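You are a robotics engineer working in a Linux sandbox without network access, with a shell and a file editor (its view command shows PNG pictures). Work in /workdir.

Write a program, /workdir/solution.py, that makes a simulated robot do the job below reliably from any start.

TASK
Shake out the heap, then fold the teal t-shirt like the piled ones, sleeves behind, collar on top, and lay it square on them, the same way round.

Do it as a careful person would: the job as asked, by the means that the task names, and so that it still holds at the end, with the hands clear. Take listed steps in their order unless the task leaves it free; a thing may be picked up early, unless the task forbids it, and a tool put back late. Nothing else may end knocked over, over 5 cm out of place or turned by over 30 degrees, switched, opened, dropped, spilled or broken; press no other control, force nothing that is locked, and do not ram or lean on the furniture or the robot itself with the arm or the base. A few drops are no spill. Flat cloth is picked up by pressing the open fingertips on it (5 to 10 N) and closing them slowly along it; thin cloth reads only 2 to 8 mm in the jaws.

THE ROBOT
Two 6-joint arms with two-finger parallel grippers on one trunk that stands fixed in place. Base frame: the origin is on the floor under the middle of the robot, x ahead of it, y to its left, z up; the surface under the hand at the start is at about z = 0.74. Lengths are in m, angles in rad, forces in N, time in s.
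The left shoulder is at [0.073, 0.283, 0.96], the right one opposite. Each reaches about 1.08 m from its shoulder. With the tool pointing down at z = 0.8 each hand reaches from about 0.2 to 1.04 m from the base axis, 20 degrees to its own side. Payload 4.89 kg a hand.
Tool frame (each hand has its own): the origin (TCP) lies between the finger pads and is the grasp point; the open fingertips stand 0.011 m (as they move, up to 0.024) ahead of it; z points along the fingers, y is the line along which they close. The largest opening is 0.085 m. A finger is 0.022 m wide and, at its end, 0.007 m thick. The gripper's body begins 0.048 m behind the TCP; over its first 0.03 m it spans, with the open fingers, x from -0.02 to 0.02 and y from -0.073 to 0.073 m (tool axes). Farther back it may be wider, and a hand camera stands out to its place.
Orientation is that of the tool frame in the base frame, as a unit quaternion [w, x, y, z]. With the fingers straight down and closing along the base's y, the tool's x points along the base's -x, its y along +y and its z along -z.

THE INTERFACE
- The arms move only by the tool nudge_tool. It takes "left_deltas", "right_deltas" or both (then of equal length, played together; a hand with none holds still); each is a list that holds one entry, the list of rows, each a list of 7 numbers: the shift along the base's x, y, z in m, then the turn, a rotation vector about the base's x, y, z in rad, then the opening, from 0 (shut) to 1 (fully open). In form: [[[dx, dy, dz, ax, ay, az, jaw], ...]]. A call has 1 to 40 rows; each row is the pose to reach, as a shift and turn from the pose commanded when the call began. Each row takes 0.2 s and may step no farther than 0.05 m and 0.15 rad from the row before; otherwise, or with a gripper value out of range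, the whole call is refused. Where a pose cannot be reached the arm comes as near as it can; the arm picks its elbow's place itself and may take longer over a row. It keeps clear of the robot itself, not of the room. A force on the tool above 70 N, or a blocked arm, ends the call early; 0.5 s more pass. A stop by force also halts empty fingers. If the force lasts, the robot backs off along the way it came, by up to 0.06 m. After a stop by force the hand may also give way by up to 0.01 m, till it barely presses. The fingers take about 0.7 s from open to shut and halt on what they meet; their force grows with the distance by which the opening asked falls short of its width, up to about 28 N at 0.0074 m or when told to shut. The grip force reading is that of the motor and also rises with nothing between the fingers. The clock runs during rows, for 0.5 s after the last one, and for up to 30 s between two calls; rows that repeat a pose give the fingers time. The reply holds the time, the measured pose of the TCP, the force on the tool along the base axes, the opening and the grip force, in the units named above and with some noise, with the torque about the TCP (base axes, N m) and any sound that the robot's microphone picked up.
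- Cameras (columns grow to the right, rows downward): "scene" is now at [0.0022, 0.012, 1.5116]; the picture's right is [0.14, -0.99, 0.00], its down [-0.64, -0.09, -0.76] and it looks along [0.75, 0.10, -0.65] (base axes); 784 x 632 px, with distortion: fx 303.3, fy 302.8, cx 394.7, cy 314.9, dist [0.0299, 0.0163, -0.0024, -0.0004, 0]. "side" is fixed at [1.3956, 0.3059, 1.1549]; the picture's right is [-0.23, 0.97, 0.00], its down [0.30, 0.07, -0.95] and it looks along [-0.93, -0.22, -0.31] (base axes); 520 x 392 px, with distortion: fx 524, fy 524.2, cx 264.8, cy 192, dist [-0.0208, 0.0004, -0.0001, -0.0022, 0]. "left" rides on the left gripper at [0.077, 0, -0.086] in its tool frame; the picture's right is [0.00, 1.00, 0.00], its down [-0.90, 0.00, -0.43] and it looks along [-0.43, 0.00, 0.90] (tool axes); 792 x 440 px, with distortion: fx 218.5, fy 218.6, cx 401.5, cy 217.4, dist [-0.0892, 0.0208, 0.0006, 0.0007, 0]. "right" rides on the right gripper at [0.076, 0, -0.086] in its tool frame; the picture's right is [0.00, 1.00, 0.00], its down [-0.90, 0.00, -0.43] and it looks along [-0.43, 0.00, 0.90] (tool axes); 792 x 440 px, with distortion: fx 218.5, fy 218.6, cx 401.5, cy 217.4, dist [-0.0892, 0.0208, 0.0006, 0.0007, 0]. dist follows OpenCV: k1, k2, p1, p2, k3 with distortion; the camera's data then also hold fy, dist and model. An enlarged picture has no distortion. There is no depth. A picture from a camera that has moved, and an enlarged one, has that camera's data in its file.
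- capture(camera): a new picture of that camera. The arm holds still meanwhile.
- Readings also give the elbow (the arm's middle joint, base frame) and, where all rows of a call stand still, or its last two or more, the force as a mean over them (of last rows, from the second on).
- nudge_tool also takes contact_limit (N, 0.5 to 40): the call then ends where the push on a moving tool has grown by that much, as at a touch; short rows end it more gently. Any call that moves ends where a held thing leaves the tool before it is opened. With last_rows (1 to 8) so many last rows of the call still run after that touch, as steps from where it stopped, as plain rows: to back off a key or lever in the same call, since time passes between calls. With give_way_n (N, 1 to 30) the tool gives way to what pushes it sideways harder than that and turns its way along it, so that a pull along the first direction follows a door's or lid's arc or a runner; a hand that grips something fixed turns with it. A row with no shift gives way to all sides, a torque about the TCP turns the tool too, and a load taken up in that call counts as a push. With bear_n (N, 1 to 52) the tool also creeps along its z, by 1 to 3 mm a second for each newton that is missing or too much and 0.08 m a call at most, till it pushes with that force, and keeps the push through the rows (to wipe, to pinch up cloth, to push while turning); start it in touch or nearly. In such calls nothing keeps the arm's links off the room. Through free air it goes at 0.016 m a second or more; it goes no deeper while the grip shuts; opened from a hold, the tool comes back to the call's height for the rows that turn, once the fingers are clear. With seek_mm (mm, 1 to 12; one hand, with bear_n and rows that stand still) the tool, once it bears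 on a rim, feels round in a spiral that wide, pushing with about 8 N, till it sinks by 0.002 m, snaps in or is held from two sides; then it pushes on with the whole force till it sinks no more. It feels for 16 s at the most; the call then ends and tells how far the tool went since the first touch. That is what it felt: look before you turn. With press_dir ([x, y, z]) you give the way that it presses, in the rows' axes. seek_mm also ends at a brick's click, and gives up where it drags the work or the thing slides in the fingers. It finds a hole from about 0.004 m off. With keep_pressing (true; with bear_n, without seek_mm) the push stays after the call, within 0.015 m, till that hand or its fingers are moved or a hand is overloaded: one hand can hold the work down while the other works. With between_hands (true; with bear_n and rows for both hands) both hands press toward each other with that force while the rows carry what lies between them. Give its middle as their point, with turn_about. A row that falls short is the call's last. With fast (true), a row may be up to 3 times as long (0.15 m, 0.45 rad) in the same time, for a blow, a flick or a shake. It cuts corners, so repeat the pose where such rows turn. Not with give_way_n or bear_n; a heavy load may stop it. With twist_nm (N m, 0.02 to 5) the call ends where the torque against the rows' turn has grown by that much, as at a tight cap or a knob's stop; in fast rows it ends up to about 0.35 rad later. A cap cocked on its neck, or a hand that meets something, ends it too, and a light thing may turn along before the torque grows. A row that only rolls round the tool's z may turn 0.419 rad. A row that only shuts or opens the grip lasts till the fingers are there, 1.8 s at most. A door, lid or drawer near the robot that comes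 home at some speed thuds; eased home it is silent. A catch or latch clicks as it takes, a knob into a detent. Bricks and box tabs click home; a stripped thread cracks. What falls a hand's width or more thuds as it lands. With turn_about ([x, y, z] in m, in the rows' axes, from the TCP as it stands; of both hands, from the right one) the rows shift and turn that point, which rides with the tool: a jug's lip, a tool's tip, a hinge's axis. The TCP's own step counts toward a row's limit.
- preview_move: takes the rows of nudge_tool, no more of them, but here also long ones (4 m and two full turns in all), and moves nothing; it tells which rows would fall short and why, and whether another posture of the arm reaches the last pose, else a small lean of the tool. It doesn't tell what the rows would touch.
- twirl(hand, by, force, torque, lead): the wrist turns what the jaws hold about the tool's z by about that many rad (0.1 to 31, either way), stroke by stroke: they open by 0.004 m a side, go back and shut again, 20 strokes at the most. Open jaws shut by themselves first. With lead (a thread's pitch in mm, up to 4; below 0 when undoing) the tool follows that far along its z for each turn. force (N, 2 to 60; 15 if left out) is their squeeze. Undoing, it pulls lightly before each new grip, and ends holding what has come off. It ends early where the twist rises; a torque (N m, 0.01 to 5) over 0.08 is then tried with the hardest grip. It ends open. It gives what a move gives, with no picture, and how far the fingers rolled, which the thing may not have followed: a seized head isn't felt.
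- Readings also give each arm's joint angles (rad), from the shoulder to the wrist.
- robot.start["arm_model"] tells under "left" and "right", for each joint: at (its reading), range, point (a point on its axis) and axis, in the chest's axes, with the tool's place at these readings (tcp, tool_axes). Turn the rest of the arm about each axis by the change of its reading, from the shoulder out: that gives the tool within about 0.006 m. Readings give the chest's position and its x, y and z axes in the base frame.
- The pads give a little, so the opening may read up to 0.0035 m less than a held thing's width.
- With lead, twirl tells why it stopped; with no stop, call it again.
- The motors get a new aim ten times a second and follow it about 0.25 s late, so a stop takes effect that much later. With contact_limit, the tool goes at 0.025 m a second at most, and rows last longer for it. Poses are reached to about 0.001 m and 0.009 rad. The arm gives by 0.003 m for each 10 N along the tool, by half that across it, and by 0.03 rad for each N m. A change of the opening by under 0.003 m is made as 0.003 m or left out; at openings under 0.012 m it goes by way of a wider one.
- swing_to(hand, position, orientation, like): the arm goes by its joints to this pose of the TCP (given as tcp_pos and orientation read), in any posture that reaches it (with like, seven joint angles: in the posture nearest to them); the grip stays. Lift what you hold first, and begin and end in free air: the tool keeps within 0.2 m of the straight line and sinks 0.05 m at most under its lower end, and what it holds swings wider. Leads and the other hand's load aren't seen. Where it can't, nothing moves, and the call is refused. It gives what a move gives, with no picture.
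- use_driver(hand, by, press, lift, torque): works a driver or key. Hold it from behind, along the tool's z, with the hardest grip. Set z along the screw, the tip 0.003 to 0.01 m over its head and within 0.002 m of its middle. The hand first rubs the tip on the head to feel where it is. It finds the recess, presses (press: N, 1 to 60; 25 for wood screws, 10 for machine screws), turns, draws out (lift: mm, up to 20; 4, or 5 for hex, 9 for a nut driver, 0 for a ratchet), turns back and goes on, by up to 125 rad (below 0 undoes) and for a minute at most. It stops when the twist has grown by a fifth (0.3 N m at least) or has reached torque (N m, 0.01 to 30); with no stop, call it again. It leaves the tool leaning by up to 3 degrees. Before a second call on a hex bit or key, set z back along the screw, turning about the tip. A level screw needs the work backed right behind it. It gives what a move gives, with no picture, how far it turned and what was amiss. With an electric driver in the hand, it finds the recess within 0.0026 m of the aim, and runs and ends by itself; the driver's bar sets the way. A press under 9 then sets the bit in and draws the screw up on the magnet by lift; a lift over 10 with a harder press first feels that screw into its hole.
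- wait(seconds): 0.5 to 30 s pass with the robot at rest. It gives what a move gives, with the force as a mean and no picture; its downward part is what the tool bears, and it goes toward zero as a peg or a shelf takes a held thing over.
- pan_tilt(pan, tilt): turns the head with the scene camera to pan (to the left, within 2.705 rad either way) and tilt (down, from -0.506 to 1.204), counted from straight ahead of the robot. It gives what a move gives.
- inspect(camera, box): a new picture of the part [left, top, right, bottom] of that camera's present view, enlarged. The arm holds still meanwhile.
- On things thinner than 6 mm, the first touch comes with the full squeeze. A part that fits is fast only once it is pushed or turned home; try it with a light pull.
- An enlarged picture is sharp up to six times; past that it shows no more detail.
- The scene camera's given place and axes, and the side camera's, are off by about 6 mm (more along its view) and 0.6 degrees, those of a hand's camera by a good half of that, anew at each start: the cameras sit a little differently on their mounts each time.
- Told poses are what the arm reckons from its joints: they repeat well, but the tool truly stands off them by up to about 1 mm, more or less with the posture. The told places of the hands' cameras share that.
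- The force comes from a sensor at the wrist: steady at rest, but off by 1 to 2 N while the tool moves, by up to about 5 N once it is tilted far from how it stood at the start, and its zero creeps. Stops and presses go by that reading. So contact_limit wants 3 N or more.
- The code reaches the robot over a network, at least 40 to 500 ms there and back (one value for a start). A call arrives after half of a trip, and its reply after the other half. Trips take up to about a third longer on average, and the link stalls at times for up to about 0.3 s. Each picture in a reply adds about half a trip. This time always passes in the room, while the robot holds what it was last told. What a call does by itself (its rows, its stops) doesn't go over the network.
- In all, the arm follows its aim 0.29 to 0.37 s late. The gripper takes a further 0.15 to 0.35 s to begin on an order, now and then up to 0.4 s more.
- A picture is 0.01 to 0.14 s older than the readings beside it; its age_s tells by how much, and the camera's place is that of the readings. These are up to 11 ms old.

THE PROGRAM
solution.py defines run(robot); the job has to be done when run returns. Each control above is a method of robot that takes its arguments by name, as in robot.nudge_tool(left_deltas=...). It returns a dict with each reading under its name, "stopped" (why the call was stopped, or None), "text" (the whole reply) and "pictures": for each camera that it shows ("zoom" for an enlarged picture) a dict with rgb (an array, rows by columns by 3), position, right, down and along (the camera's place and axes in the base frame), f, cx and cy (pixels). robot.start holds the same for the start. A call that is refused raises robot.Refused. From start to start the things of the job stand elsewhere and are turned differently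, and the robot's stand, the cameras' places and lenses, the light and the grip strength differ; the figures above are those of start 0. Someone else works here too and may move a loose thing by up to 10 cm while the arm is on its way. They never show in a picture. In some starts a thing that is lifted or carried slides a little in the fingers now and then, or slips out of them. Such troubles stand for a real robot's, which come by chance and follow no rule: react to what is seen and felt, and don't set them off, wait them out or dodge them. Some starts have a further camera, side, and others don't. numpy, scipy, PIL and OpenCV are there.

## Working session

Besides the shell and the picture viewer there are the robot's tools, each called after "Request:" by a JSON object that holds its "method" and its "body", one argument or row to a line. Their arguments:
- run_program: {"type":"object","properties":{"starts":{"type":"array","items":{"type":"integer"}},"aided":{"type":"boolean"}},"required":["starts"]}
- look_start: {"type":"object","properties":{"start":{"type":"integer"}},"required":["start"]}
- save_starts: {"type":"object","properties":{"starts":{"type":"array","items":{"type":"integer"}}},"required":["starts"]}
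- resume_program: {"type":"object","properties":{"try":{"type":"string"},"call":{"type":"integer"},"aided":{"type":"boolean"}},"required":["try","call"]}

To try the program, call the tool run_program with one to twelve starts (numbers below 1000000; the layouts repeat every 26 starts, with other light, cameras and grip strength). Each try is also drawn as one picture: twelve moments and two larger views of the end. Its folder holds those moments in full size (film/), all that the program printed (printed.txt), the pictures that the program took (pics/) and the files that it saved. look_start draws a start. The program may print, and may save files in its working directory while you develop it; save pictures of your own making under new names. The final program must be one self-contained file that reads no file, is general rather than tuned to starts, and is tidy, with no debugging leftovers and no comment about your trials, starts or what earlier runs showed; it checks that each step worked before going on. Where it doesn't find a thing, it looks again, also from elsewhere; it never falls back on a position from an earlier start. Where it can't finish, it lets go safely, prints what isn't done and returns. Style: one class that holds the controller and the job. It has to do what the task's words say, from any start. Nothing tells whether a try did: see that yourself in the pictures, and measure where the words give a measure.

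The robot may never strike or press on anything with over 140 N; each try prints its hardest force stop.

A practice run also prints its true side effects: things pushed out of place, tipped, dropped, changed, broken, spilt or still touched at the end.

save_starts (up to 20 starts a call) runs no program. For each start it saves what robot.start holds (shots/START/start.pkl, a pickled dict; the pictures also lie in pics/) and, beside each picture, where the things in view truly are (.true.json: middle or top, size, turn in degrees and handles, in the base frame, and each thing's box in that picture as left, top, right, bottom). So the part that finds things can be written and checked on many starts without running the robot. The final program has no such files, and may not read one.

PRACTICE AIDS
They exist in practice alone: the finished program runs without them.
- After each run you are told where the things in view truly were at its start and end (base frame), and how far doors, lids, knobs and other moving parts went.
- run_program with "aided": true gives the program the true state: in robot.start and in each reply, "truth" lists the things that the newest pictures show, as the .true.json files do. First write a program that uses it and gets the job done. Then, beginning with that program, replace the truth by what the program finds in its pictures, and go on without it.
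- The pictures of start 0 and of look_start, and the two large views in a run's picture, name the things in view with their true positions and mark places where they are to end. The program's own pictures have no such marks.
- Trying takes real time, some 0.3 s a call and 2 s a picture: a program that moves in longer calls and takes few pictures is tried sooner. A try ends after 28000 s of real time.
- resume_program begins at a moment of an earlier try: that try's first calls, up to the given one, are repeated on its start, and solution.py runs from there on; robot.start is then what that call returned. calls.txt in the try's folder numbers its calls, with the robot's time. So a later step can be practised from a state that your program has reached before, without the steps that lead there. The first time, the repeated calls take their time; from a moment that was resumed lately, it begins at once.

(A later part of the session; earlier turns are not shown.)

```bash
cd /workdir; sed -n 800,1200p dev/core.py; cat dev/dbg.py
```

```text
            splay = SPLAY * (norm(between) < 0.25) * unit(between)
            found = {h: self.pinch_pose(h, *grip[h][:2], jaw, slack, level, end - start, -SIDE[h] * splay) for h in HANDS}
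            cost = sum(f[0] for f in found.values()) + abs(start) + abs(end) + 0.7 * (self.as_held(held, MIDDLE)[0] < 0)
            poses = {h: f[1] for h, f in found.items()}
            if np.isfinite(cost) and self.clearance(poses) > gap:
                options.append((cost, poses, held))
        return options

    @staticmethod
    def cheapest(options):
        return min(options, key=lambda o: o[0])[1:] if options else None

    @staticmethod
    def as_held(held, points):
        """Points of the shirt, print up, as ahead of and left of the middle between the hands that hold it."""
        left = unit(held["left"] - held["right"])
        return (np.asarray(points) - (held["left"] + held["right"]) / 2) @ np.array([-across(left), left]).T

    def hang_of(self, held):
        """Whether a shirt held by one side comes to lie ahead of the hands (1) or behind them, and the hand at its collar."""
        return np.sign(self.as_held(held, MIDDLE)[0]), max(HANDS, key=lambda h: held[h][1])

    def take_both(self, poses):
        """Notes how the two hands hold the cloth: their span, and their yaws from the line between them."""
        left, right = poses["left"], poses["right"]
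        line = np.pi / 2 + wrap(angle_of(left - right) - np.pi / 2)
        self.span = norm((left - right)[:2])
        self.twist = {"left": left[3] - line, "right": right[3] - line}
        return (left + right)[:2] / 2, line

    def pair(self, middle, height, line, rise=0.0):
        """Poses that hold the cloth taut at a height, the line from the right hand to the left at an angle."""
        splay = SPLAY * (self.span < 0.25)
        half = np.sqrt(self.span ** 2 - rise ** 2) / 2
        return {h: self.aim(h, middle + SIDE[h] * half * heading(line), height + SIDE[h] * rise / 2,
                            self.twist[h] + line, -SIDE[h] * splay * heading(line), 0.0) for h in HANDS}

    def lift_both(self, poses, middle, height, line, speed=0.45, first=0.1):
        """Legs that lift the cloth and turn it on the way to a place."""
        start, turn = self.take_both(poses)
        legs = [(self.pair(start, first, turn), 0.25)]
        count = 1 + int(abs(line - turn) / 0.3)
        for share in np.arange(1, count + 1) / count:
            legs.append((self.pair(start + share * (middle - start), first + share * (height - first), turn + share * (line - turn)), speed))
        return legs

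    def shake(self, poses, times, depth=0.09):
        return [({h: self.raised(p, -depth) for h, p in poses.items()}, 0.7), (poses, 0.7)] * times

    # --------------------------------------------------------------- shaking out

    def grab_heap(self, mask):
        """Takes a fold from the top of the heap; each new attempt reaches deeper."""
        xy = self.cells[np.unravel_index(self.distance_from(~mask).argmax(), GRID)]
        hand = min(HANDS, key=lambda h: max(norm(xy - self.arms[h]["base"][:2]), 0.95))
        pose = self.aim(hand, xy, 0.06 - 0.015 * self.grabs, jaw=1.0)
        self.grabs += 1
        self.move(*self.transit({hand: self.raised(pose, 0.13), OTHER[hand]: self.aside(OTHER[hand], pose)}), ({hand: pose}, 0.3),
                  ({hand: self.raised(pose, -0.006, 0)}, 0.1, 3), ({hand: self.raised(pose, 0, 0)}, 0.1, 3))
        self.check_grip([hand])
        return hand

    def pinch_corner(self, mask, fit, corners):
        """Pinches a corner to unfold the shirt from; by choice a clean one of the hem."""
        rim = self.rim(mask)[::4]
        shares = np.array([self.cloth_share(mask, p, 0.05) for p in rim])
        tips = shares == ndimage.minimum_filter1d(shares, 13, mode="wrap")
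        places = [(p, 3 + 10 * abs(share - 0.25), None) for p, share in zip(rim[tips], shares[tips])]
        places += [(p, 4 * (1 - clean) + 1.5 * (kind == "sleeve"), "left" if (side > 0) == fit["front"] else "right")
                   for (kind, side), (p, clean) in corners.items()]
        options = []
        for corner, doubt, suited in places:
            for hand in HANDS:
                cost, pose = self.pinch_pose(hand, *self.corner_grip(mask, corner), CORNER_JAW, 1.5)
                if pose is not None:
                    options.append((cost + doubt + 2 * (hand != suited) + self.chance.random(), hand, pose))
        if not options:
            return self.pinch_middle(self.spot, 0.0)
        hand, pose = self.cheapest(options)
        self.pinch({hand: pose})
        return hand

    def pinch_middle(self, xy, level):
        options = [(*self.pinch_pose(hand, xy, 0.0, CORNER_JAW, 1.5, level), hand) for hand in HANDS]
        pose, hand = self.cheapest(options)
        if pose is None:
            raise RuntimeError("the shirt is out of reach")
        self.pinch({hand: pose})
        return hand

    def draw_out(self, hand, length):
        """Shakes the shirt from one hand and draws it out along the table; the other hand pinches its far end.

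        Tells whether the two grips are far enough apart to be opposite corners; if not, the first hand lets go.
        """
        other, sign = OTHER[hand], SIDE[hand]
        place, turn, _ = self.sites([(-0.04, 0), (0.04, 0), (0.11, -sign * length), (-0.11, -sign * length)],
                                    {hand: [(0, 0, 1.0), (0, -sign * (length + 0.04), 0.99)],
                                     other: [(0, -sign * t, 0.93) for t in (length, 0.4, 0.25)]})[0]
        back = -sign * across(heading(turn))
        pose = self.pose(hand)
        lifted = self.aim(hand, pose[:2], max(pose[2] - self.table_z, 0.12 + 0.25 * (self.sample(self.off_pile, pose) < 0)), pose[3])
        top = self.aim(hand, place + back * (length + 0.04), length + 0.05)
        self.move(({hand: lifted, other: self.aside(other, pose, top)}, 0.5), ({hand: top}, 0.5),
                  *self.shake({hand: top}, 2), ({}, 0.5),
                  ({hand: self.aim(hand, place + back * 0.13, 0.11)}, 0.45), ({hand: self.aim(hand, place, 0.04)}, 0.3))
        self.check_grip([hand])
        self.look(place + back * (length - 0.1), [other], apart=0.0)
        shirt = self.find_shirt()
        if not shirt:
            raise RuntimeError("the shirt is not in sight")
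        points = self.cells[shirt[0]]
        xy, closing = self.corner_grip(shirt[0], points[np.argmax(norm(points - place))])
        pose = self.pinch_pose(other, xy, closing, CORNER_JAW, 1.5)[1]
        if pose is None:
            raise RuntimeError("the shirt's end is out of reach")
        opposite = norm(xy - place) > 0.45
        if not opposite:
            self.move(*self.release({hand: self.pose(hand)}, 0.9))
        self.pinch({other: pose})
        return opposite

    def open_diagonal(self):
        """Shakes the shirt by two opposite corners and lays it down, its free sleeve toward the robot."""
        poses = {h: self.pose(h) for h in HANDS}
        half = norm(poses["left"][:2] - poses["right"][:2]) / 2
        place, turn, _ = self.sites([(0, half), (-0.35, 0.17), (-0.35, -0.17), (0, -half)],
                                    {h: [(0, SIDE[h] * half, 1.0), (-0.3, SIDE[h] * half, 1.03), (-0.3, -SIDE[h] * 0.13, 0.98)]
                                     for h in HANDS})[0]
        ahead, line = heading(turn), turn + np.pi / 2
        legs = self.lift_both(poses, place - 0.36 * ahead, 0.42, line)
        self.span += 0.012
        top = self.pair(place - 0.36 * ahead, 0.45, line)
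        self.put_down([*legs, (top, 0.3), *self.shake(top, 3), ({}, 0.5), (self.pair(place - 0.1 * ahead, 0.1, line), 0.4),
                       (self.pair(place, 0.035, line), 0.25)], place - 0.14 * ahead)

    def unfold(self, hand, length=0.55):
        """Passes the shirt from hand to hand by its far end until they hold opposite corners, and lays it open."""
        self.grabs, self.spreads, self.refolds = 3, 0, 0
        for _ in range(4):
            if self.draw_out(hand, length):
                return self.open_diagonal()
            hand, length = OTHER[hand], 0.55
        self.move(*self.release({hand: self.pose(hand)}, 0.7))

    def spread(self, *plan):
        self.spreads += 1
        self.carry(*plan)

    def plan_spread(self, mask, fit, corners):
        """Pinches on the sleeve tip and the hem corner of one side."""
        options = []
        for side in (1, -1):
            shoulder = fit["origin"] + [side * 0.12, -0.05] @ fit["axes"]
            if ("sleeve", side) in corners and ("hem", side) in corners and self.sample(mask, shoulder):
                places, cleans = zip(corners["sleeve", side], corners["hem", side])
                mirror = [side if fit["front"] else -side, 1]
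                grips = [(*self.corner_grip(mask, place), point * mirror)
                         for place, point in zip(places, (SLEEVE - [0.02, 0.008], HEM + [-0.016, 0.016]))]
                for cost, poses, held in self.plan_hold(grips, CORNER_JAW, 1.0):
                    options += [(cost - 2 * sum(cleans) - 30 * min(margin, 0.03), poses, legs, spot)
                                for margin, legs, spot in islice(self.spreadings(poses, held), 1)]
        return self.cheapest(options)

    def spreadings(self, poses, held):
        """The ways to shake the shirt by one side, the sleeve a little higher than the hem, and lay it out print up.

        Each leaves the fold line of that side within reach.
        """
        way, sleeve_hand = self.hang_of(held)
        skew, depth = way * SIDE[sleeve_hand] * TILT, 0.5

        def laid(points):
            return self.as_held(held, points) @ axes_at(skew)

        folds = {h: (np.sign(held[h][0]) * HALF_STRIP, -0.035 if h == sleeve_hand else -0.435) for h in HANDS}
        reaches = {h: [(*laid(held[h]), 1.0), (way * 0.33, SIDE[h] * 0.165, 1.06), (*laid(folds[h]), 0.91)] for h in HANDS}
        for place, turn, margin in self.sites(laid(OUTLINE), reaches):
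            grips = [(place + laid(p) @ axes_at(turn), turn, p) for p in folds.values()]
            if margin < -0.015 or not any(self.strip_sites(hold[2]) for hold in self.plan_hold(grips, FOLD_JAW)):
                continue
            ahead, line = way * heading(turn), turn + np.pi / 2
            far = max(d for d in np.arange(0.1, depth, 0.02) if d < 0.11 or (place + d * ahead)[0] > 0.38 and all(
                0.3 < norm(place + d * ahead + SIDE[h] * 0.165 * heading(line) - self.arms[h]["base"][:2]) < 1.0 for h in HANDS))
            start = place + (far - FLING) * ahead
            legs = self.lift_both(poses, start, depth + 0.03, line)
            self.span += 0.005
            rise = SIDE[sleeve_hand] * self.span * np.sin(TILT)
            top = self.pair(start, depth + 0.07, line, rise)
            speed = 0.74 if FLING else 0.4
            legs += [(top, 0.3), *self.shake(top, 2), ({}, 0.5, 1 if FLING else 3),
                     (self.pair(place + far * ahead, depth + 0.03, line, rise), speed),
                     (self.pair(place + 0.1 * ahead, 0.12, line, rise), speed), (self.pair(place, 0.035, line + skew), 0.3)]
            if self.gap_on(legs, poses) > 0.012:
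                yield margin, legs, place + 0.2 * ahead

    # ------------------------------------------------------------------- folding

    def plan_side_fold(self, mask, fit, corners):
        """Pinches on the fold line of one side, at the shoulder and at the hem."""
        options = []
        steps = np.arange(0, 0.13, 0.001)
        for side in (1, -1):
            grips = []
            for inside, outward in ((-0.08, 1), (-0.38, -1)):
                line = np.c_[np.full(len(steps), side * (HALF_STRIP - BULGE)), inside + outward * steps]
                edge = np.argmin(self.sample(mask, fit["origin"] + line @ fit["axes"]))
                if 45 < edge < 95:
                    grips.append((fit["origin"] + line[edge - 16] @ fit["axes"], angle_of(fit["axes"][0]), line[edge - 16]))
            if len(grips) == 2 and ("hem", side) in corners and ("sleeve", side) in corners:
                options += self.side_options(grips, 0.0, -3 * (corners["hem", side][1] + corners["sleeve", side][1]))
        return self.cheapest(options)

    def plan_refold(self, strip):
        """Pinches on both ends of a side fold that lies right, to fold the other side anew."""
        options = []
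        for side in (1, -1):
            ends = np.array([strip["collar"] - 0.04, strip["hem"] + 0.02])
            edge = np.polyval(strip["edges"][side], ends)
            error = np.abs(side * edge - HALF_STRIP).max()
            if error < 0.016 and strip["ragged"][side] < 0.015:
                grips = [(strip["mark"] + (a, b - side * 0.012) @ strip["axes"], angle_of(strip["axes"][1]),
                          (-side * (abs(b) - BULGE), a + PRINT[1])) for a, b in zip(ends, edge)]
                options += self.side_options(grips, 0.003, 200 * error)
        return self.cheapest(options)

    def side_options(self, grips, level, doubt):
        return [(cost + doubt - 30 * min(margin, 0.03), -np.sign(held["left"][0]), poses, legs, spot)
                for cost, poses, held in self.plan_hold(grips, FOLD_JAW, level=level)
                for margin, legs, spot in islice(self.side_foldings(poses, held), 1)]

    def strip_sites(self, held):
        """The sites for the held side's fold from which both hands can take the strip on to the pile."""
        way, collar_hand = key = self.hang_of(held)

        def works(place, turn, margin):
            middle = place + way * HALF_STRIP * heading(turn)
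            strip = self.ideal_strip(middle, turn + SIDE[collar_hand] * np.pi / 2, TOP_HALF, HALF_STRIP)
            return margin > -0.01 and self.plan_half_fold(strip, 0.004, gap=0.018)

        if key not in self.known_sites:
            near, far = -way * 0.02, way * (2 * HALF_STRIP + 0.025)
            reaches = {h: [(0, SIDE[h] * 0.2, 0.98), (far, SIDE[h] * 0.2, 1.03),
                           (way * HALF_STRIP + (-0.08 if h == collar_hand else 0.08), 0, 0.96)] for h in HANDS}
            sites = self.sites([(near, 0.24), (far, 0.24), (far, -0.24), (near, -0.24)], reaches, -SIDE[collar_hand] * 0.5)
            self.known_sites[key] = list(islice((site for site in sites if works(*site)), 6))
        return self.known_sites[key]

    def side_foldings(self, poses, held):
        """The ways to lift the shirt by one side's fold line and lay it down over its other side."""
        way, collar_hand = self.hang_of(held)
        grip = abs(held["left"][0] + held["right"][0]) / 2
        width = grip + HALF_STRIP + FAR - self.far_error
        far, height = width + REVERSE, grip + SLEEVE[0] + 0.04
        for place, turn, margin in self.strip_sites(held):
            ahead, line = way * heading(turn), turn + np.pi / 2
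            slanted = line - way * SIDE[collar_hand] * SLANT / 0.4
            legs = self.lift_both(poses, place + REVERSE * ahead, height, slanted)
            self.span += 0.003
            top = self.pair(place + REVERSE * ahead, height, slanted)
            arc = [(self.pair(place + a * far * ahead, z * width + 0.02 * (1 - z), line), 0.18)
                   for a, z in ((0.52, 0.76), (0.24, 0.47), (0.08, 0.21))]
            legs += [(top, 0.3), *self.shake(top, 1, 0.04), ({}, 0.5, 4), (self.pair(place + far * ahead, width, slanted), 0.18),
                     ({}, 0.1), *arc, (self.pair(place, 0.032, line), 0.12)]
            if self.gap_on(legs, poses) > 0.012:
                yield margin, legs, place + grip * ahead

    @staticmethod
    def ideal_strip(mark, turn, collar, half):
        return dict(mark=mark, axes=axes_at(turn), collar=collar, edges={s: np.array([0, s * half]) for s in (1, -1)})

    def fold_sides(self, side, *plan):
        self.held_side = side
        self.carry(*plan)

    def is_neat(self, strip):
        """Whether both side folds are straight and where they belong; later strips are judged more mildly."""
        allowed = 0.014 + 0.002 * self.strips
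        return (np.abs(strip["widths"] - 2 * HALF_STRIP).max() < allowed + 0.004
                and abs(strip["offset"]) < allowed and max(strip["ragged"].values()) < allowed)

    def line_on_pile(self, held):
        return np.pi / 2 + wrap(self.pile["turn"] - (held["right"][0] < held["left"][0]) * np.pi)

    def plan_half_fold(self, strip, level, inset=0.0, gap=0.0):
        """Pinches on both side folds, lifts the shirt so that it hangs in half, and lays it on the pile collar first."""
        along = strip["collar"] - TOP_HALF + inset
        facing = angle_of(strip["axes"][0] + strip["axes"][1] * (strip["edges"][1][0] + strip["edges"][-1][0]) / 2)
        grips = [(strip["mark"] + (along, np.polyval(strip["edges"][s], along) - s * 0.02) @ strip["axes"],
                  facing, (-s * 0.08, MIDDLE[1])) for s in (1, -1)]
        collar, top = heading(self.pile["turn"]), self.pile["top"] - self.table_z
        fold = self.pile["middle"] - collar * (TOP_HALF / 2 - 0.031)
        options = []
        for cost, poses, held in self.plan_hold(grips, FOLD_JAW, level=level, line=self.line_on_pile, gap=gap):
            line = self.line_on_pile(held)
            above = fold + collar * TOP_HALF, top + TOP_HALF + 0.06, line
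            legs = self.lift_both(poses, *above, 0.35, TOP_HALF + 0.11)
            self.span += 0.008
            legs += [(self.pair(*above), 0.2, 4), (self.pair(fold + collar * (TOP_HALF - 0.015), top + TOP_HALF, line), 0.15),
                     (self.pair(fold + collar * 0.04, top + 0.06, line), 0.18), (self.pair(fold, top + 0.034, line), 0.12)]
            if self.gap_on(legs, poses) > gap:
                options.append((cost, poses, legs, self.pile["middle"]))
        return self.cheapest(options)

    def stack(self, strip, plan):
        """Folds the strip in half onto the pile and checks how it lies; takes it off again if it cannot be put right."""
        level = self.pile["top"] - self.table_z
        for _ in range(3):
            self.carry(*plan)
            lie = self.on_pile(strip)
            if lie is None:
                break
            shift, jut = lie
            if np.abs(shift).max() < 0.022 and jut.max() < 0.026:
                return True
            middle = self.pile["middle"] + shift @ axes_at(self.pile["turn"])
            plan = self.plan_half_fold(self.ideal_strip(middle, self.pile["turn"], TOP_HALF / 2, strip["widths"].mean() / 2),
                                       level + 0.012, 0.02)
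            if not plan or (jut - np.array([shift, -shift]).clip(0)).max() > 0.02:
                break
        self.unfold(self.pinch_middle(self.pile["middle"], level + 0.012))
        return False

    # ------------------------------------------------------------------- the job

    def step(self):
        """Looks at the shirt and does what it needs next; tells whether the job is done."""
        shirt = self.locate()
        if not shirt:
            self.unfold(self.pinch_middle(self.pile["middle"], self.pile["top"] - self.table_z + 0.005))
            return False
        mask, motif = shirt
        if self.grabs < 3:
            self.unfold(self.grab_heap(mask), 0.4)
            return False
        strip = self.held_side and self.as_strip(mask, motif)
        if strip:
            if self.is_neat(strip):
                self.measure_pile(self.pile["middle"], self.pile["top"])
                plan = self.plan_half_fold(strip, 0.004)
                if plan:
                    return self.stack(strip, plan)
            self.strips += 1
            far = -self.held_side * np.polyval(strip["edges"][-self.held_side], -0.06)
            self.far_error += 0.7 * np.clip(far - HALF_STRIP, -0.02, 0.02)
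            plan = self.refolds < 2 and self.plan_refold(strip)
            if plan:
                self.refolds += 1
                self.fold_sides(*plan)
                return False
        fit = self.fit(mask, motif)
        known = fit["explained"] > 0.48 and fit["outside"] < 0.12 and not strip
        corners = self.free_corners(mask, fit) if known else {}
        self.opened = max(self.opened, fit["open"] * known)
        flat = fit["front"] and fit["open"] > 0.75 and self.opened > (0.85 if self.spreads < 2 else 0.8)
        fold = flat and self.plan_side_fold(mask, fit, corners)
        spread = not fold and self.spreads < 3 and self.plan_spread(mask, fit, corners)
        if fold:
            self.fold_sides(*fold)
        elif spread:
            self.spread(*spread)
        else:
            self.unfold(self.pinch_corner(mask, fit, corners))
        return False

    def recover(self):
        """Goes on with a hand that still carries the shirt; else lets go."""
        for hand in HANDS:
            if self.holds(hand) and self.pose(hand)[2] > self.table_z + 0.15:
                with suppress(*self.troubles):
                    self.move(({OTHER[hand]: self.raised(self.pose(OTHER[hand]), 0.004, 0.7)}, 0.1, 4))
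                    return self.unfold(hand)
                break
        self.let_go()

    def run(self):
        setbacks, trouble = 0, "the time is up"
        while self.state["clock"] < TIME_ALLOWED and setbacks < 8:
            try:
                if self.pile is None:
                    self.survey()
                if self.step():
                    print("The t-shirt is shaken out, folded and lies on the pile.")
                    return
                setbacks = 0
            except self.troubles as error:
                setbacks, trouble = setbacks + 1, error
                self.recover()
        self.let_go()
        print(f"Not done: the t-shirt does not lie folded on the pile ({trouble if setbacks else 'the time is up'}).")


def run(robot):
    ShirtFolder(robot).run()
import time, json, pickle, sys, traceback
import core
from core import *
class Dbg(ShirtFolder):
    """Development logging."""
    def log(self,*a):
        with open('log.txt','a') as f: print(*a,file=f)
    def call(self,name,**k):
        t=time.time(); cpu=time.process_time()-getattr(self,'cpu',0)
        try: r=super().call(name,**k)
        except self.robot.Refused as e:
            self.log('  REFUSED',name,e); raise
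        self.cpu=time.process_time()
        self.ncall=getattr(self,'ncall',0)+1
        if r.get('truth'): self.truth=r['truth']
        if 'left_tcp_pos' in r:
            n=len((k.get('left_deltas') or k.get('right_deltas') or [[]])[0])
            opt={a:b for a,b in k.items() if 'deltas' not in a and a!='fast' and name!='swing_to'}
            self.log(f"  [{self.ncall}] {name[:5]} n={n} {opt or ''} cpu {cpu:.1f} real {time.time()-t:.0f} t={r['clock']}",' | '.join(f"{h[0]} {np.round(r[h+'_tcp_pos'],3).tolist()} w{r[h+'_grip_width']} F{np.round(r[h+'_contact_force']).astype(int).tolist()}" for h in HANDS))
            for l in r['text'].split('\n'):
                if l and not any(l.startswith(x) for x in('left_','right_','clock','chest','head','left joints','right joints')): self.log('      !',l[:250])
        return r
    def shirt_truth(self):
        for t in getattr(self,'truth',None) or self.robot.start.get('truth',[]):
            if t['name']=='teal t-shirt': return t
    def note(self,name=None,mask=None,pts=(),motif=None,lines=(),text=None,cameras=(),z=None):
        np.set_printoptions(precision=3,suppress=True,linewidth=300,legacy='1.25')
        if text is not None:
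            if isinstance(text,dict): text={k:(np.round(np.asarray(v,float),3).tolist() if not isinstance(v,dict) else {a:np.round(b,3).tolist() for a,b in v.items()}) for k,v in text.items()}
            self.log(name or '',str(text).replace('\n','').replace('array',''))
        if name is None: return
        self.nshow=getattr(self,'nshow',0)+1
        for c in cameras:
            if c in self.robot.start['pictures'] or c=='scene':
                cv2.imwrite(f'c{self.nshow:02d}_{name}_{c}.png',self.call('capture',camera=c)['pictures'][c]['rgb'][:,:,::-1])
        t=self.shirt_truth()
        if t: self.log('   truth',name,'open',t['lies_open'],t['own_corners'],t['neck'],'top',t['top_z'],'corners',t['corners'])
        pickle.dump(dict(name=name,pictures=self.pictures,truth=getattr(self,'truth',None),state={k:v for k,v in self.state.items() if k!='pictures'},jaw=self.jaw,pile=self.pile,
             mask=None if mask is None else np.packbits(mask),motif=None if motif is None else np.packbits(motif),pts=pts,lines=lines,z=z or (self.pile['z'] if name=='pile' else 0.744)),open(f'd{self.nshow:02d}_{name}.pkl','wb'))
        if name=='pile': np.savez_compressed('table.npz',table=self.table.astype(np.float16),clutter=self.clutter)
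    last=''
    def measure_pile(self,*a):
        super().measure_pile(*a); self.note('pile',lines=[self.outline_of(self.pile)],text=self.pile)
        self.log('   truth pile',[(t['centre'],t['yaw']) for t in getattr(self,'truth',None) or [] if t['name'].startswith('folded')])
    def find_shirt(self):
        r=super().find_shirt()
        if r and sys._getframe(1).f_code.co_name=='draw_out': self.note('line',r[0],[],r[1])
        return r
    def grab_heap(self,mask):
        self.note('heap',mask); return super().grab_heap(mask)
    def fit(self,mask,motif):
        f=super().fit(mask,motif); c=self.free_corners(mask,f)
        self.note('fit'+self.last,mask,[p[0] for p in c.values()],motif,lines=[f['origin']+OUTLINE@f['axes']],text=dict(f,clean={k[0][0]+str(k[1]):v[1] for k,v in c.items()})); self.last=''
        return f
    def as_strip(self,mask,motif):
        s=super().as_strip(mask,motif)
        if s:
            n=self.held_side; e=lambda side:side*np.polyval(s['edges'][side],[s['collar']-0.04,0,s['hem']+0.02])
            self.note('strip'+self.last,mask,[],motif,text=dict(s,near=e(n),far=e(-n),far_error=self.far_error),cameras=('side',)); self.last=''
        return s
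    def on_pile(self,strip):
        r=super().on_pile(strip)
        self.note('end',cameras=('side',),z=self.pile['top']+0.012,lines=[self.outline_of(self.pile)],text=dict(shift=r[0],jut=r[1]) if r else 'none')
        self.log('   truth pile',[(t['centre'],t['yaw']) for t in getattr(self,'truth',None) or [] if t['name'].startswith('folded')])
        return r
    def plan_hold(self,*a,**k):
        r=super().plan_hold(*a,**k)
        if not hasattr(self,'helds'): self.helds={}
        for c,p,h in r: self.helds[id(p)]=(p,h)
        return r
    def spread(self,poses,*a):
        held=self.helds[id(poses)][1]; self.last='-sp'+('' if self.as_held(held,MIDDLE)[0]>0 else 'A'); self.log('SPREAD',self.last,held); return super().spread(poses,*a)
    def fold_sides(self,side,poses,*a):
        held=self.helds[id(poses)][1]; self.last='-side'+('' if self.as_held(held,MIDDLE)[0]>0 else 'A'); self.log('SIDEFOLD',self.last,held,poses); return super().fold_sides(side,poses,*a)
    def open_diagonal(self):
        self.last='-dg'; self.log('DIAG',round(norm(self.pose('left')[:2]-self.pose('right')[:2]),3)); return super().open_diagonal()
    def recover(self):
        self.note(text=('trouble',sys.exc_info()[1])); return super().recover()
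def which_start(robot):
    import os
    return int(os.getcwd().split('start')[-1].split('_')[0].split('/')[0])
```

```bash
cd /workdir/runs; for s in 0 5 6 9 35 17 23 2 13 20 22 10; do echo "=== $s"; grep -v '^  \[' 007_start$s/log.txt | grep -v 'truth' | grep -v '^      !' | cut -c1-330 | sed -e "s/'origin.*'explained'/'expl'/" -e "s/'mark.*'collar'/'collar'/" -e "s/'edges.*'widths'/'widths'/" | grep -v '^pile' | cut -c1-260 | sed -e 's/^SIDEFOLD \(-side[A]*\).*/SIDEFOLD \1/' -e 's/^SPREAD \(-sp[A]*\).*/SPREAD \1/'; done; cat ../tools/show.py
```

```text
=== 0
{'TILT': 0.1}
DIAG 0.481
fit-dg {'expl': 0.542, 'outside': 0.0, 'open': 0.584, 'front': 0.0, 'clean': {'s1': 0.402, 'h1': 1.0, 'h-1': 0.629}}
SPREAD -spA
fit-spA {'expl': 0.733, 'outside': 0.0, 'open': 0.899, 'front': 1.0, 'clean': {'s1': 0.879, 's-1': 0.831, 'h1': 0.823, 'h-1': 0.608}}
SIDEFOLD -side
strip-side {'collar': 0.166, 'hem': -0.303, 'widths': [0.152, 0.193], 'ragged': {1: 0.008, -1: 0.006}, 'offset': -0.006, 'near': [0.069, 0.076, 0.091], 'far': [0.083, 0.089, 0.102], 'far_error': 0.0}
NEAT False
SIDEFOLD -sideA
strip-sideA {'collar': 0.174, 'hem': -0.297, 'widths': [0.171, 0.19], 'ragged': {1: 0.011, -1: 0.006}, 'offset': 0.006, 'near': [0.079, 0.082, 0.088], 'far': [0.092, 0.095, 0.102], 'far_error': -0.003}
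NEAT False
end {'shift': [0.009, -0.015], 'jut': [[0.024, 0.018], [-0.001, 0.028]]}
end {'shift': [0.002, 0.003], 'jut': [[0.022, 0.036], [-0.003, 0.019]]}
=== 5
{'TILT': 0.2}
DIAG 0.462
fit-dg {'expl': 0.617, 'outside': 0.0, 'open': 0.663, 'front': 1.0, 'clean': {'s1': 1.0, 's-1': 0.537, 'h1': 0.404}}
SPREAD -sp
fit-sp {'expl': 0.45, 'outside': 0.0, 'open': 0.608, 'front': 1.0, 'clean': {'s1': 0.791, 'h1': 1.0}}
DIAG 0.493
fit-dg {'expl': 0.65, 'outside': 0.0, 'open': 0.634, 'front': 0.0, 'clean': {'s1': 1.0, 'h1': 0.642}}
SPREAD -spA
fit-spA {'expl': 0.617, 'outside': 0.0, 'open': 0.766, 'front': 1.0, 'clean': {'s1': 0.738, 'h-1': 0.32}}
DIAG 0.456
fit-dg {'expl': 0.658, 'outside': 0.0, 'open': 0.725, 'front': 0.0, 'clean': {'s1': 0.26, 's-1': 0.535, 'h1': 1.0, 'h-1': 1.0}}
DIAG 0.535
=== 6
{'TILT': 0.1, 'FLING': 0.25, 'REVERSE': 0.025, 'FAR': -0.002}
DIAG 0.484
fit-dg {'expl': 0.608, 'outside': 0.0, 'open': 0.659, 'front': 1.0, 'clean': {'s1': 1.0, 's-1': 0.962, 'h1': 0.603}}
SPREAD -sp
fit-sp {'expl': 0.633, 'outside': 0.0, 'open': 0.826, 'front': 1.0, 'clean': {'s1': 0.85, 'h1': 0.805, 'h-1': 0.816}}
SPREAD -sp
fit-sp {'expl': 0.625, 'outside': 0.0, 'open': 0.821, 'front': 1.0, 'clean': {'s1': 0.838, 'h1': 0.974, 'h-1': 0.636}}
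SIDEFOLD -side
strip-side {'collar': 0.178, 'hem': -0.298, 'widths': [0.19, 0.183], 'ragged': {1: 0.007, -1: 0.013}, 'offset': -0.004, 'near': [0.093, 0.09, 0.083], 'far': [0.098, 0.098, 0.1], 'far_error': 0.0}
NEAT True
end {'shift': [0.007, -0.007], 'jut': [[0.026, 0.026], [-0.004, 0.021]]}
=== 9
{'TILT': 0.1, 'FLING': 0.3}
DIAG 0.479
fit-dg {'expl': 0.692, 'outside': 0.0, 'open': 0.673, 'front': 1.0, 'clean': {'s1': 0.35, 's-1': 1.0, 'h-1': 0.426}}
SPREAD -sp
fit-sp {'expl': 0.575, 'outside': 0.0, 'open': 0.867, 'front': 1.0, 'clean': {'s1': 0.885, 's-1': 0.924, 'h1': 1.0, 'h-1': 0.769}}
SIDEFOLD -side
strip-side {'collar': 0.172, 'hem': -0.294, 'widths': [0.183, 0.161], 'ragged': {1: 0.024, -1: 0.036}, 'offset': 0.011, 'near': [0.079, 0.077, 0.071], 'far': [0.104, 0.099, 0.09], 'far_error': 0.0}
NEAT False
packet {'middle': [nan, nan], 'width': nan, 'length': nan, 'turn': nan, 'filled': nan}
Traceback (most recent call last):
  File "solution.py", line 50, in run
    d.run()
    ~~~~~^^
  File "/workdir/dev/core.py", line 1181, in run
    if self.step():
       ~~~~~~~~~^^
  File "/workdir/dev/core.py", line 1141, in step
    return self.stack(strip, plan)
           ~~~~~~~~~~^^^^^^^^^^^^^
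  File "solution.py", line 31, in stack
    pose = self.pinch_pose('right', xy, box['turn'], 0.6, 0, 0.012)[1]
           ~~~~~~~~~~~~~~~^^^^^^^^^^^^^^^^^^^^^^^^^^^^^^^^^^^^^^^^^
  File "/workdir/dev/core.py", line 688, in pinch_pose
    for tilt in np.arange(outward @ lean, min(0.56, options[-1][0] - 0.3 * abs(twist)), 0.05):
                ~~~~~~~~~^^^^^^^^^^^^^^^^^^^^^^^^^^^^^^^^^^^^^^^^^^^^^^^^^^^^^^^^^^^^^^^^^^^^
ValueError: arange: cannot compute length

=== 35
{'TILT': 0.2, 'FLING': 0.3}
DIAG 0.503
fit-dg {'expl': 0.383, 'outside': 0.017, 'open': 0.558, 'front': 0.0, 'clean': {'h1': 0.408, 'h-1': 0.708}}
DIAG 0.484
fit-dg {'expl': 0.633, 'outside': 0.0, 'open': 0.552, 'front': 0.0, 'clean': {'s-1': 0.918, 'h1': 0.616, 'h-1': 1.0}}
SPREAD -spA
fit-spA {'expl': 0.808, 'outside': 0.0, 'open': 0.919, 'front': 0.0, 'clean': {'s1': 0.797, 's-1': 1.0, 'h1': 0.763, 'h-1': 1.0}}
SPREAD -spA
fit-spA {'expl': 0.675, 'outside': 0.0, 'open': 0.867, 'front': 1.0, 'clean': {'s1': 0.557, 's-1': 0.671, 'h1': 1.0, 'h-1': 1.0}}
SIDEFOLD -sideA
strip-sideA {'collar': 0.153, 'hem': -0.31, 'widths': [0.142, 0.2], 'ragged': {1: 0.004, -1: 0.018}, 'offset': 0.006, 'near': [0.076, 0.086, 0.111], 'far': [0.067, 0.073, 0.088], 'far_error': 0.0}
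NEAT False
far 0.09
end {'shift': [0.015, -0.007], 'jut': [[0.005, 0.005], [0.006, 0.006]]}
=== 17
{'TILT': 0.1}
DIAG 0.466
fit-dg {'expl': 0.608, 'outside': 0.0, 'open': 0.767, 'front': 0.0, 'clean': {'s1': 0.649, 's-1': 0.609, 'h1': 1.0, 'h-1': 0.912}}
DIAG 0.51
fit-dg {'expl': 0.525, 'outside': 0.05, 'open': 0.499, 'front': 0.0, 'clean': {'s-1': 1.0, 'h-1': 0.677}}
DIAG 0.514
fit-dg {'expl': 0.617, 'outside': 0.0, 'open': 0.629, 'front': 0.0, 'clean': {'s1': 0.716, 's-1': 1.0, 'h-1': 0.614}}
DIAG 0.507
fit-dg {'expl': 0.65, 'outside': 0.0, 'open': 0.673, 'front': 1.0, 'clean': {'s1': 0.825, 's-1': 1.0, 'h-1': 0.614}}
SPREAD -sp
=== 23
{'TILT': 0.2, 'REVERSE': 0.025, 'FAR': -0.002}
DIAG 0.472
fit-dg {'expl': 0.517, 'outside': 0.0, 'open': 0.611, 'front': 0.0, 'clean': {'s-1': 1.0, 'h-1': 0.6}}
SPREAD -spA
fit-spA {'expl': 0.4, 'outside': 0.0, 'open': 0.437, 'front': 1.0, 'clean': {'s-1': 0.605}}
DIAG 0.466
fit-dg {'expl': 0.425, 'outside': 0.033, 'open': 0.478, 'front': 0.0, 'clean': {'h1': 0.583, 'h-1': 1.0}}
DIAG 0.469
=== 2
{'TILT': 0.0, 'FLING': 0.3}
DIAG 0.482
fit-dg {'expl': 0.642, 'outside': 0.0, 'open': 0.665, 'front': 1.0, 'clean': {'s1': 0.667, 's-1': 0.914, 'h1': 0.544}}
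SPREAD -sp
fit-sp {'expl': 0.875, 'outside': 0.0, 'open': 0.943, 'front': 1.0, 'clean': {'s1': 0.924, 's-1': 1.0, 'h1': 0.987, 'h-1': 0.442}}
SIDEFOLD -side
strip-side {'collar': 0.172, 'hem': -0.299, 'widths': [0.182, 0.182], 'ragged': {1: 0.007, -1: 0.008}, 'offset': -0.015, 'near': [0.074, 0.077, 0.081], 'far': [0.108, 0.106, 0.101], 'far_error': 0.0}
NEAT False
SIDEFOLD -sideA
strip-sideA {'collar': 0.164, 'hem': -0.307, 'widths': [0.184, 0.175], 'ragged': {1: 0.005, -1: 0.005}, 'offset': -0.009, 'near': [0.101, 0.1, 0.097], 'far': [0.083, 0.081, 0.078], 'far_error': 0.006}
NEAT True
end {'shift': [0.015, -0.009], 'jut': [[0.035, 0.005], [-0.002, 0.014]]}
end {'shift': [-0.001, -0.002], 'jut': [[0.024, 0.019], [-0.001, 0.006]]}
=== 13
{'TILT': 0.2, 'FLING': 0.3, 'REVERSE': 0.025, 'FAR': -0.002}
DIAG 0.47
fit-dg {'expl': 0.6, 'outside': 0.0, 'open': 0.66, 'front': 1.0, 'clean': {'s1': 0.494, 's-1': 1.0, 'h1': 0.559}}
SPREAD -sp
fit-sp {'expl': 0.592, 'outside': 0.0, 'open': 0.75, 'front': 1.0, 'clean': {'s1': 0.675, 's-1': 0.797, 'h1': 1.0, 'h-1': 0.962}}
DIAG 0.478
fit-dg {'expl': 0.442, 'outside': 0.0, 'open': 0.481, 'front': 0.0, 'clean': {'h1': 1.0, 'h-1': 0.609}}
DIAG 0.459
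=== 20
{'TILT': 0.28}
DIAG 0.486
fit-dg {'expl': 0.667, 'outside': 0.0, 'open': 0.677, 'front': 1.0, 'clean': {'s1': 0.795, 's-1': 0.449, 'h1': 0.295}}
SPREAD -sp
fit-sp {'expl': 0.567, 'outside': 0.0, 'open': 0.794, 'front': 1.0, 'clean': {'s1': 0.706, 's-1': 1.0, 'h1': 1.0}}
DIAG 0.46
fit-dg {'expl': 0.517, 'outside': 0.0, 'open': 0.568, 'front': 1.0, 'clean': {'s-1': 0.455, 'h1': 0.73}}
DIAG 0.478
fit-dg {'expl': 0.617, 'outside': 0.0, 'open': 0.648, 'front': 1.0, 'clean': {'s1': 1.0, 's-1': 0.65, 'h1': 0.217}}
SPREAD -sp
=== 22
{'TILT': 0.1, 'REVERSE': 0.025, 'FAR': -0.002}
DIAG 0.478
fit-dg {'expl': 0.617, 'outside': 0.0, 'open': 0.662, 'front': 1.0, 'clean': {'s1': 0.8, 's-1': 0.802, 'h1': 0.509}}
SPREAD -sp
fit-sp {'expl': 0.55, 'outside': 0.0, 'open': 0.843, 'front': 1.0, 'clean': {'s1': 0.91, 's-1': 1.0, 'h1': 0.59}}
DIAG 0.489
fit-dg {'expl': 0.567, 'outside': 0.0, 'open': 0.577, 'front': 1.0, 'clean': {'s1': 1.0, 'h1': 0.677}}
SPREAD -sp
fit-sp {'expl': 0.692, 'outside': 0.0, 'open': 0.833, 'front': 1.0, 'clean': {'s1': 0.885, 's-1': 0.855, 'h1': 0.679}}
SPREAD -sp
=== 10
{'TILT': 0.1, 'FLING': 0.3}
DIAG 0.457
fit-dg {'expl': 0.692, 'outside': 0.0, 'open': 0.726, 'front': 1.0, 'clean': {'s1': 0.789, 's-1': 0.305, 'h1': 0.484}}
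SPREAD -sp
fit-sp {'expl': 0.733, 'outside': 0.0, 'open': 0.879, 'front': 1.0, 'clean': {'s1': 1.0, 's-1': 1.0, 'h1': 0.896}}
SIDEFOLD -side
strip-side {'collar': 0.179, 'hem': -0.283, 'widths': [0.187, 0.175], 'ragged': {1: 0.033, -1: 0.011}, 'offset': -0.004, 'near': [0.088, 0.087, 0.084], 'far': [0.098, 0.095, 0.09], 'far_error': 0.0}
NEAT False
SIDEFOLD -side
strip-side {'collar': 0.18, 'hem': -0.285, 'widths': [0.213, 0.184], 'ragged': {1: 0.015, -1: 0.006}, 'offset': -0.021, 'near': [0.085, 0.081, 0.072], 'far': [0.128, 0.122, 0.112], 'far_error': -0.001}
NEAT False
end {'shift': [0.007, -0.006], 'jut': [[0.013, 0.018], [-0.002, 0.035]]}
from offline import *
# show.py RUN starts... : top views of all dumped stages
run=sys.argv[1]; rows=[]
for s in sys.argv[2:]:
    ims=[]
    for f in sorted(glob.glob(f'/workdir/runs/{run}_start{s}/d*.pkl')):
        n=f.split('_')[-1][:-4]
        if n in os.environ.get('SKIP','survey pile heap line').split(): continue
        b,d=load(f); un=lambda m:None if m is None else np.unpackbits(m)[:GRID[0]*GRID[1]].reshape(GRID)>0
        ims.append(draw(b,d['z'],un(d['mask']),un(d['motif']),d['pts'],d['lines'],d['truth'],label=f"{s} {os.path.basename(f)[:-4]} t{d['state']['clock']:.0f}",half=0.33 if n not in('end','pile','packet') else 0.165,scale=0.88 if n not in('end','pile','packet') else 1.76))
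    if ims: rows.append(ims)
sheet(rows)
```

```bash
cd /workdir/tools; cat offline.py; python show.py 007 0 6 2 10 35 9; cp ../view/a.png ../view/a1.png; python show.py 007 5 17 23 13 20 22;  cp ../view/a.png ../view/a2.png; python -c "
from PIL import Image
print(Image.open('../view/a1.png').size, Image.open('../view/a2.png').size)"
```

```text
import sys,pickle,glob,time,os; sys.path.insert(0,'/workdir/dev')
from core import *
np.set_printoptions(precision=3,suppress=True,linewidth=200,legacy='1.25')
L=pickle.load(open('/workdir/dev/layouts.pkl','rb'))
class R:
    class Refused(Exception): pass
def folder(s,cls=ShirtFolder):
    r=R(); r.start=pickle.load(open(f'/workdir/shots/{s%26}/start.pkl','rb')); b=cls(r); l=L[s%26]
    loc=b.cells@l['axes'].T; b.table=np.minimum(loc-l['limits'][:,0],l['limits'][:,1]-loc).min(-1); b.clutter=np.zeros(GRID,bool); b.clutter[-1,-1]=True
    b.set_pile(dict(middle=l['pile'],turn=l['yaw']+np.pi/2,width=0.21,length=0.235,z=0.773,top=0.781)); return b
def load(f):
    s=int(f.split('start')[-1].split('/')[0].split('_')[0]); b=folder(s); d=pickle.load(open(f,'rb')); b.pictures=d['pictures']; b.state=d['state']
    if d.get('pile'): b.set_pile(d['pile'])
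    return b,d
def mosaic(b,z):
    im=np.zeros((*GRID,3),np.uint8); best=np.full(GRID,9.)
    for c,p in b.pictures.items():
        col,seen=b.from_above(p,z); d=norm(b.cells-p['position'][:2])+(c=='scene'); take=seen&(d<best); im[take]=col[take].clip(0,255); best[take]=d[take]
    return (255*(im/255.)**0.8).astype(np.uint8)
def draw(b,z,mask=None,motif=None,pts=(),lines=(),truth=None,centre=None,half=0.36,scale=1.0,label=''):
    im=mosaic(b,z)
    if centre is None: centre=b.cells[mask].mean(0) if mask is not None else b.pile['middle'] if b.pile else np.array([0.65,0])
    n=int(2*half/CELL*scale); c=b.to_cell(centre)
    M=np.array([[-scale,0,n/2+scale*c[1]],[0,-scale,n/2+scale*c[0]]]); im=cv2.warpAffine(im,M,(n,n),flags=cv2.INTER_CUBIC)
    px=lambda p:np.round(b.to_cell(np.array(p))[...,::-1]@M[:,:2].T+M[:,2]).astype(np.int32)
    for m,col in((mask,(255,255,0)),(motif,(255,0,255))):
        if m is not None:
            for o in cv2.findContours(m.astype(np.uint8),cv2.RETR_LIST,cv2.CHAIN_APPROX_NONE)[0]: cv2.polylines(im,[px(o[:,0,::-1]*CELL+ORIGIN)],True,col,1)
    for l in lines: cv2.polylines(im,[px(l)],True,(255,60,60),1)
    for t in truth or []:
        if t['name']=='teal t-shirt':
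            for p,col in zip(t['own_corners']+[t['neck']],[(255,0,0),(255,120,0),(0,0,255),(0,160,255),(255,255,255)]): cv2.circle(im,tuple(px(p)),3,col,-1)
    for p in pts: cv2.drawMarker(im,tuple(px(p)),(0,255,0),cv2.MARKER_CROSS,10,2)
    cv2.putText(im,label,(3,13),0,.45,(255,255,255),1); return im
def sheet(rows,name='a',width=1900):
    z=np.zeros_like(rows[0][0]); per=min(max(map(len,rows)),width//z.shape[1])
    rows=[r[i:i+per] for r in rows for i in range(0,len(r),per)]
    out=np.vstack([np.hstack(r+[z]*(per-len(r))) for r in rows]); cv2.imwrite(f'/workdir/view/{name}.png',out[:,:,::-1]); print(out.shape)
(1392, 1392, 3)
(1392, 1160, 3)
(1392, 1392) (1160, 1392)
```

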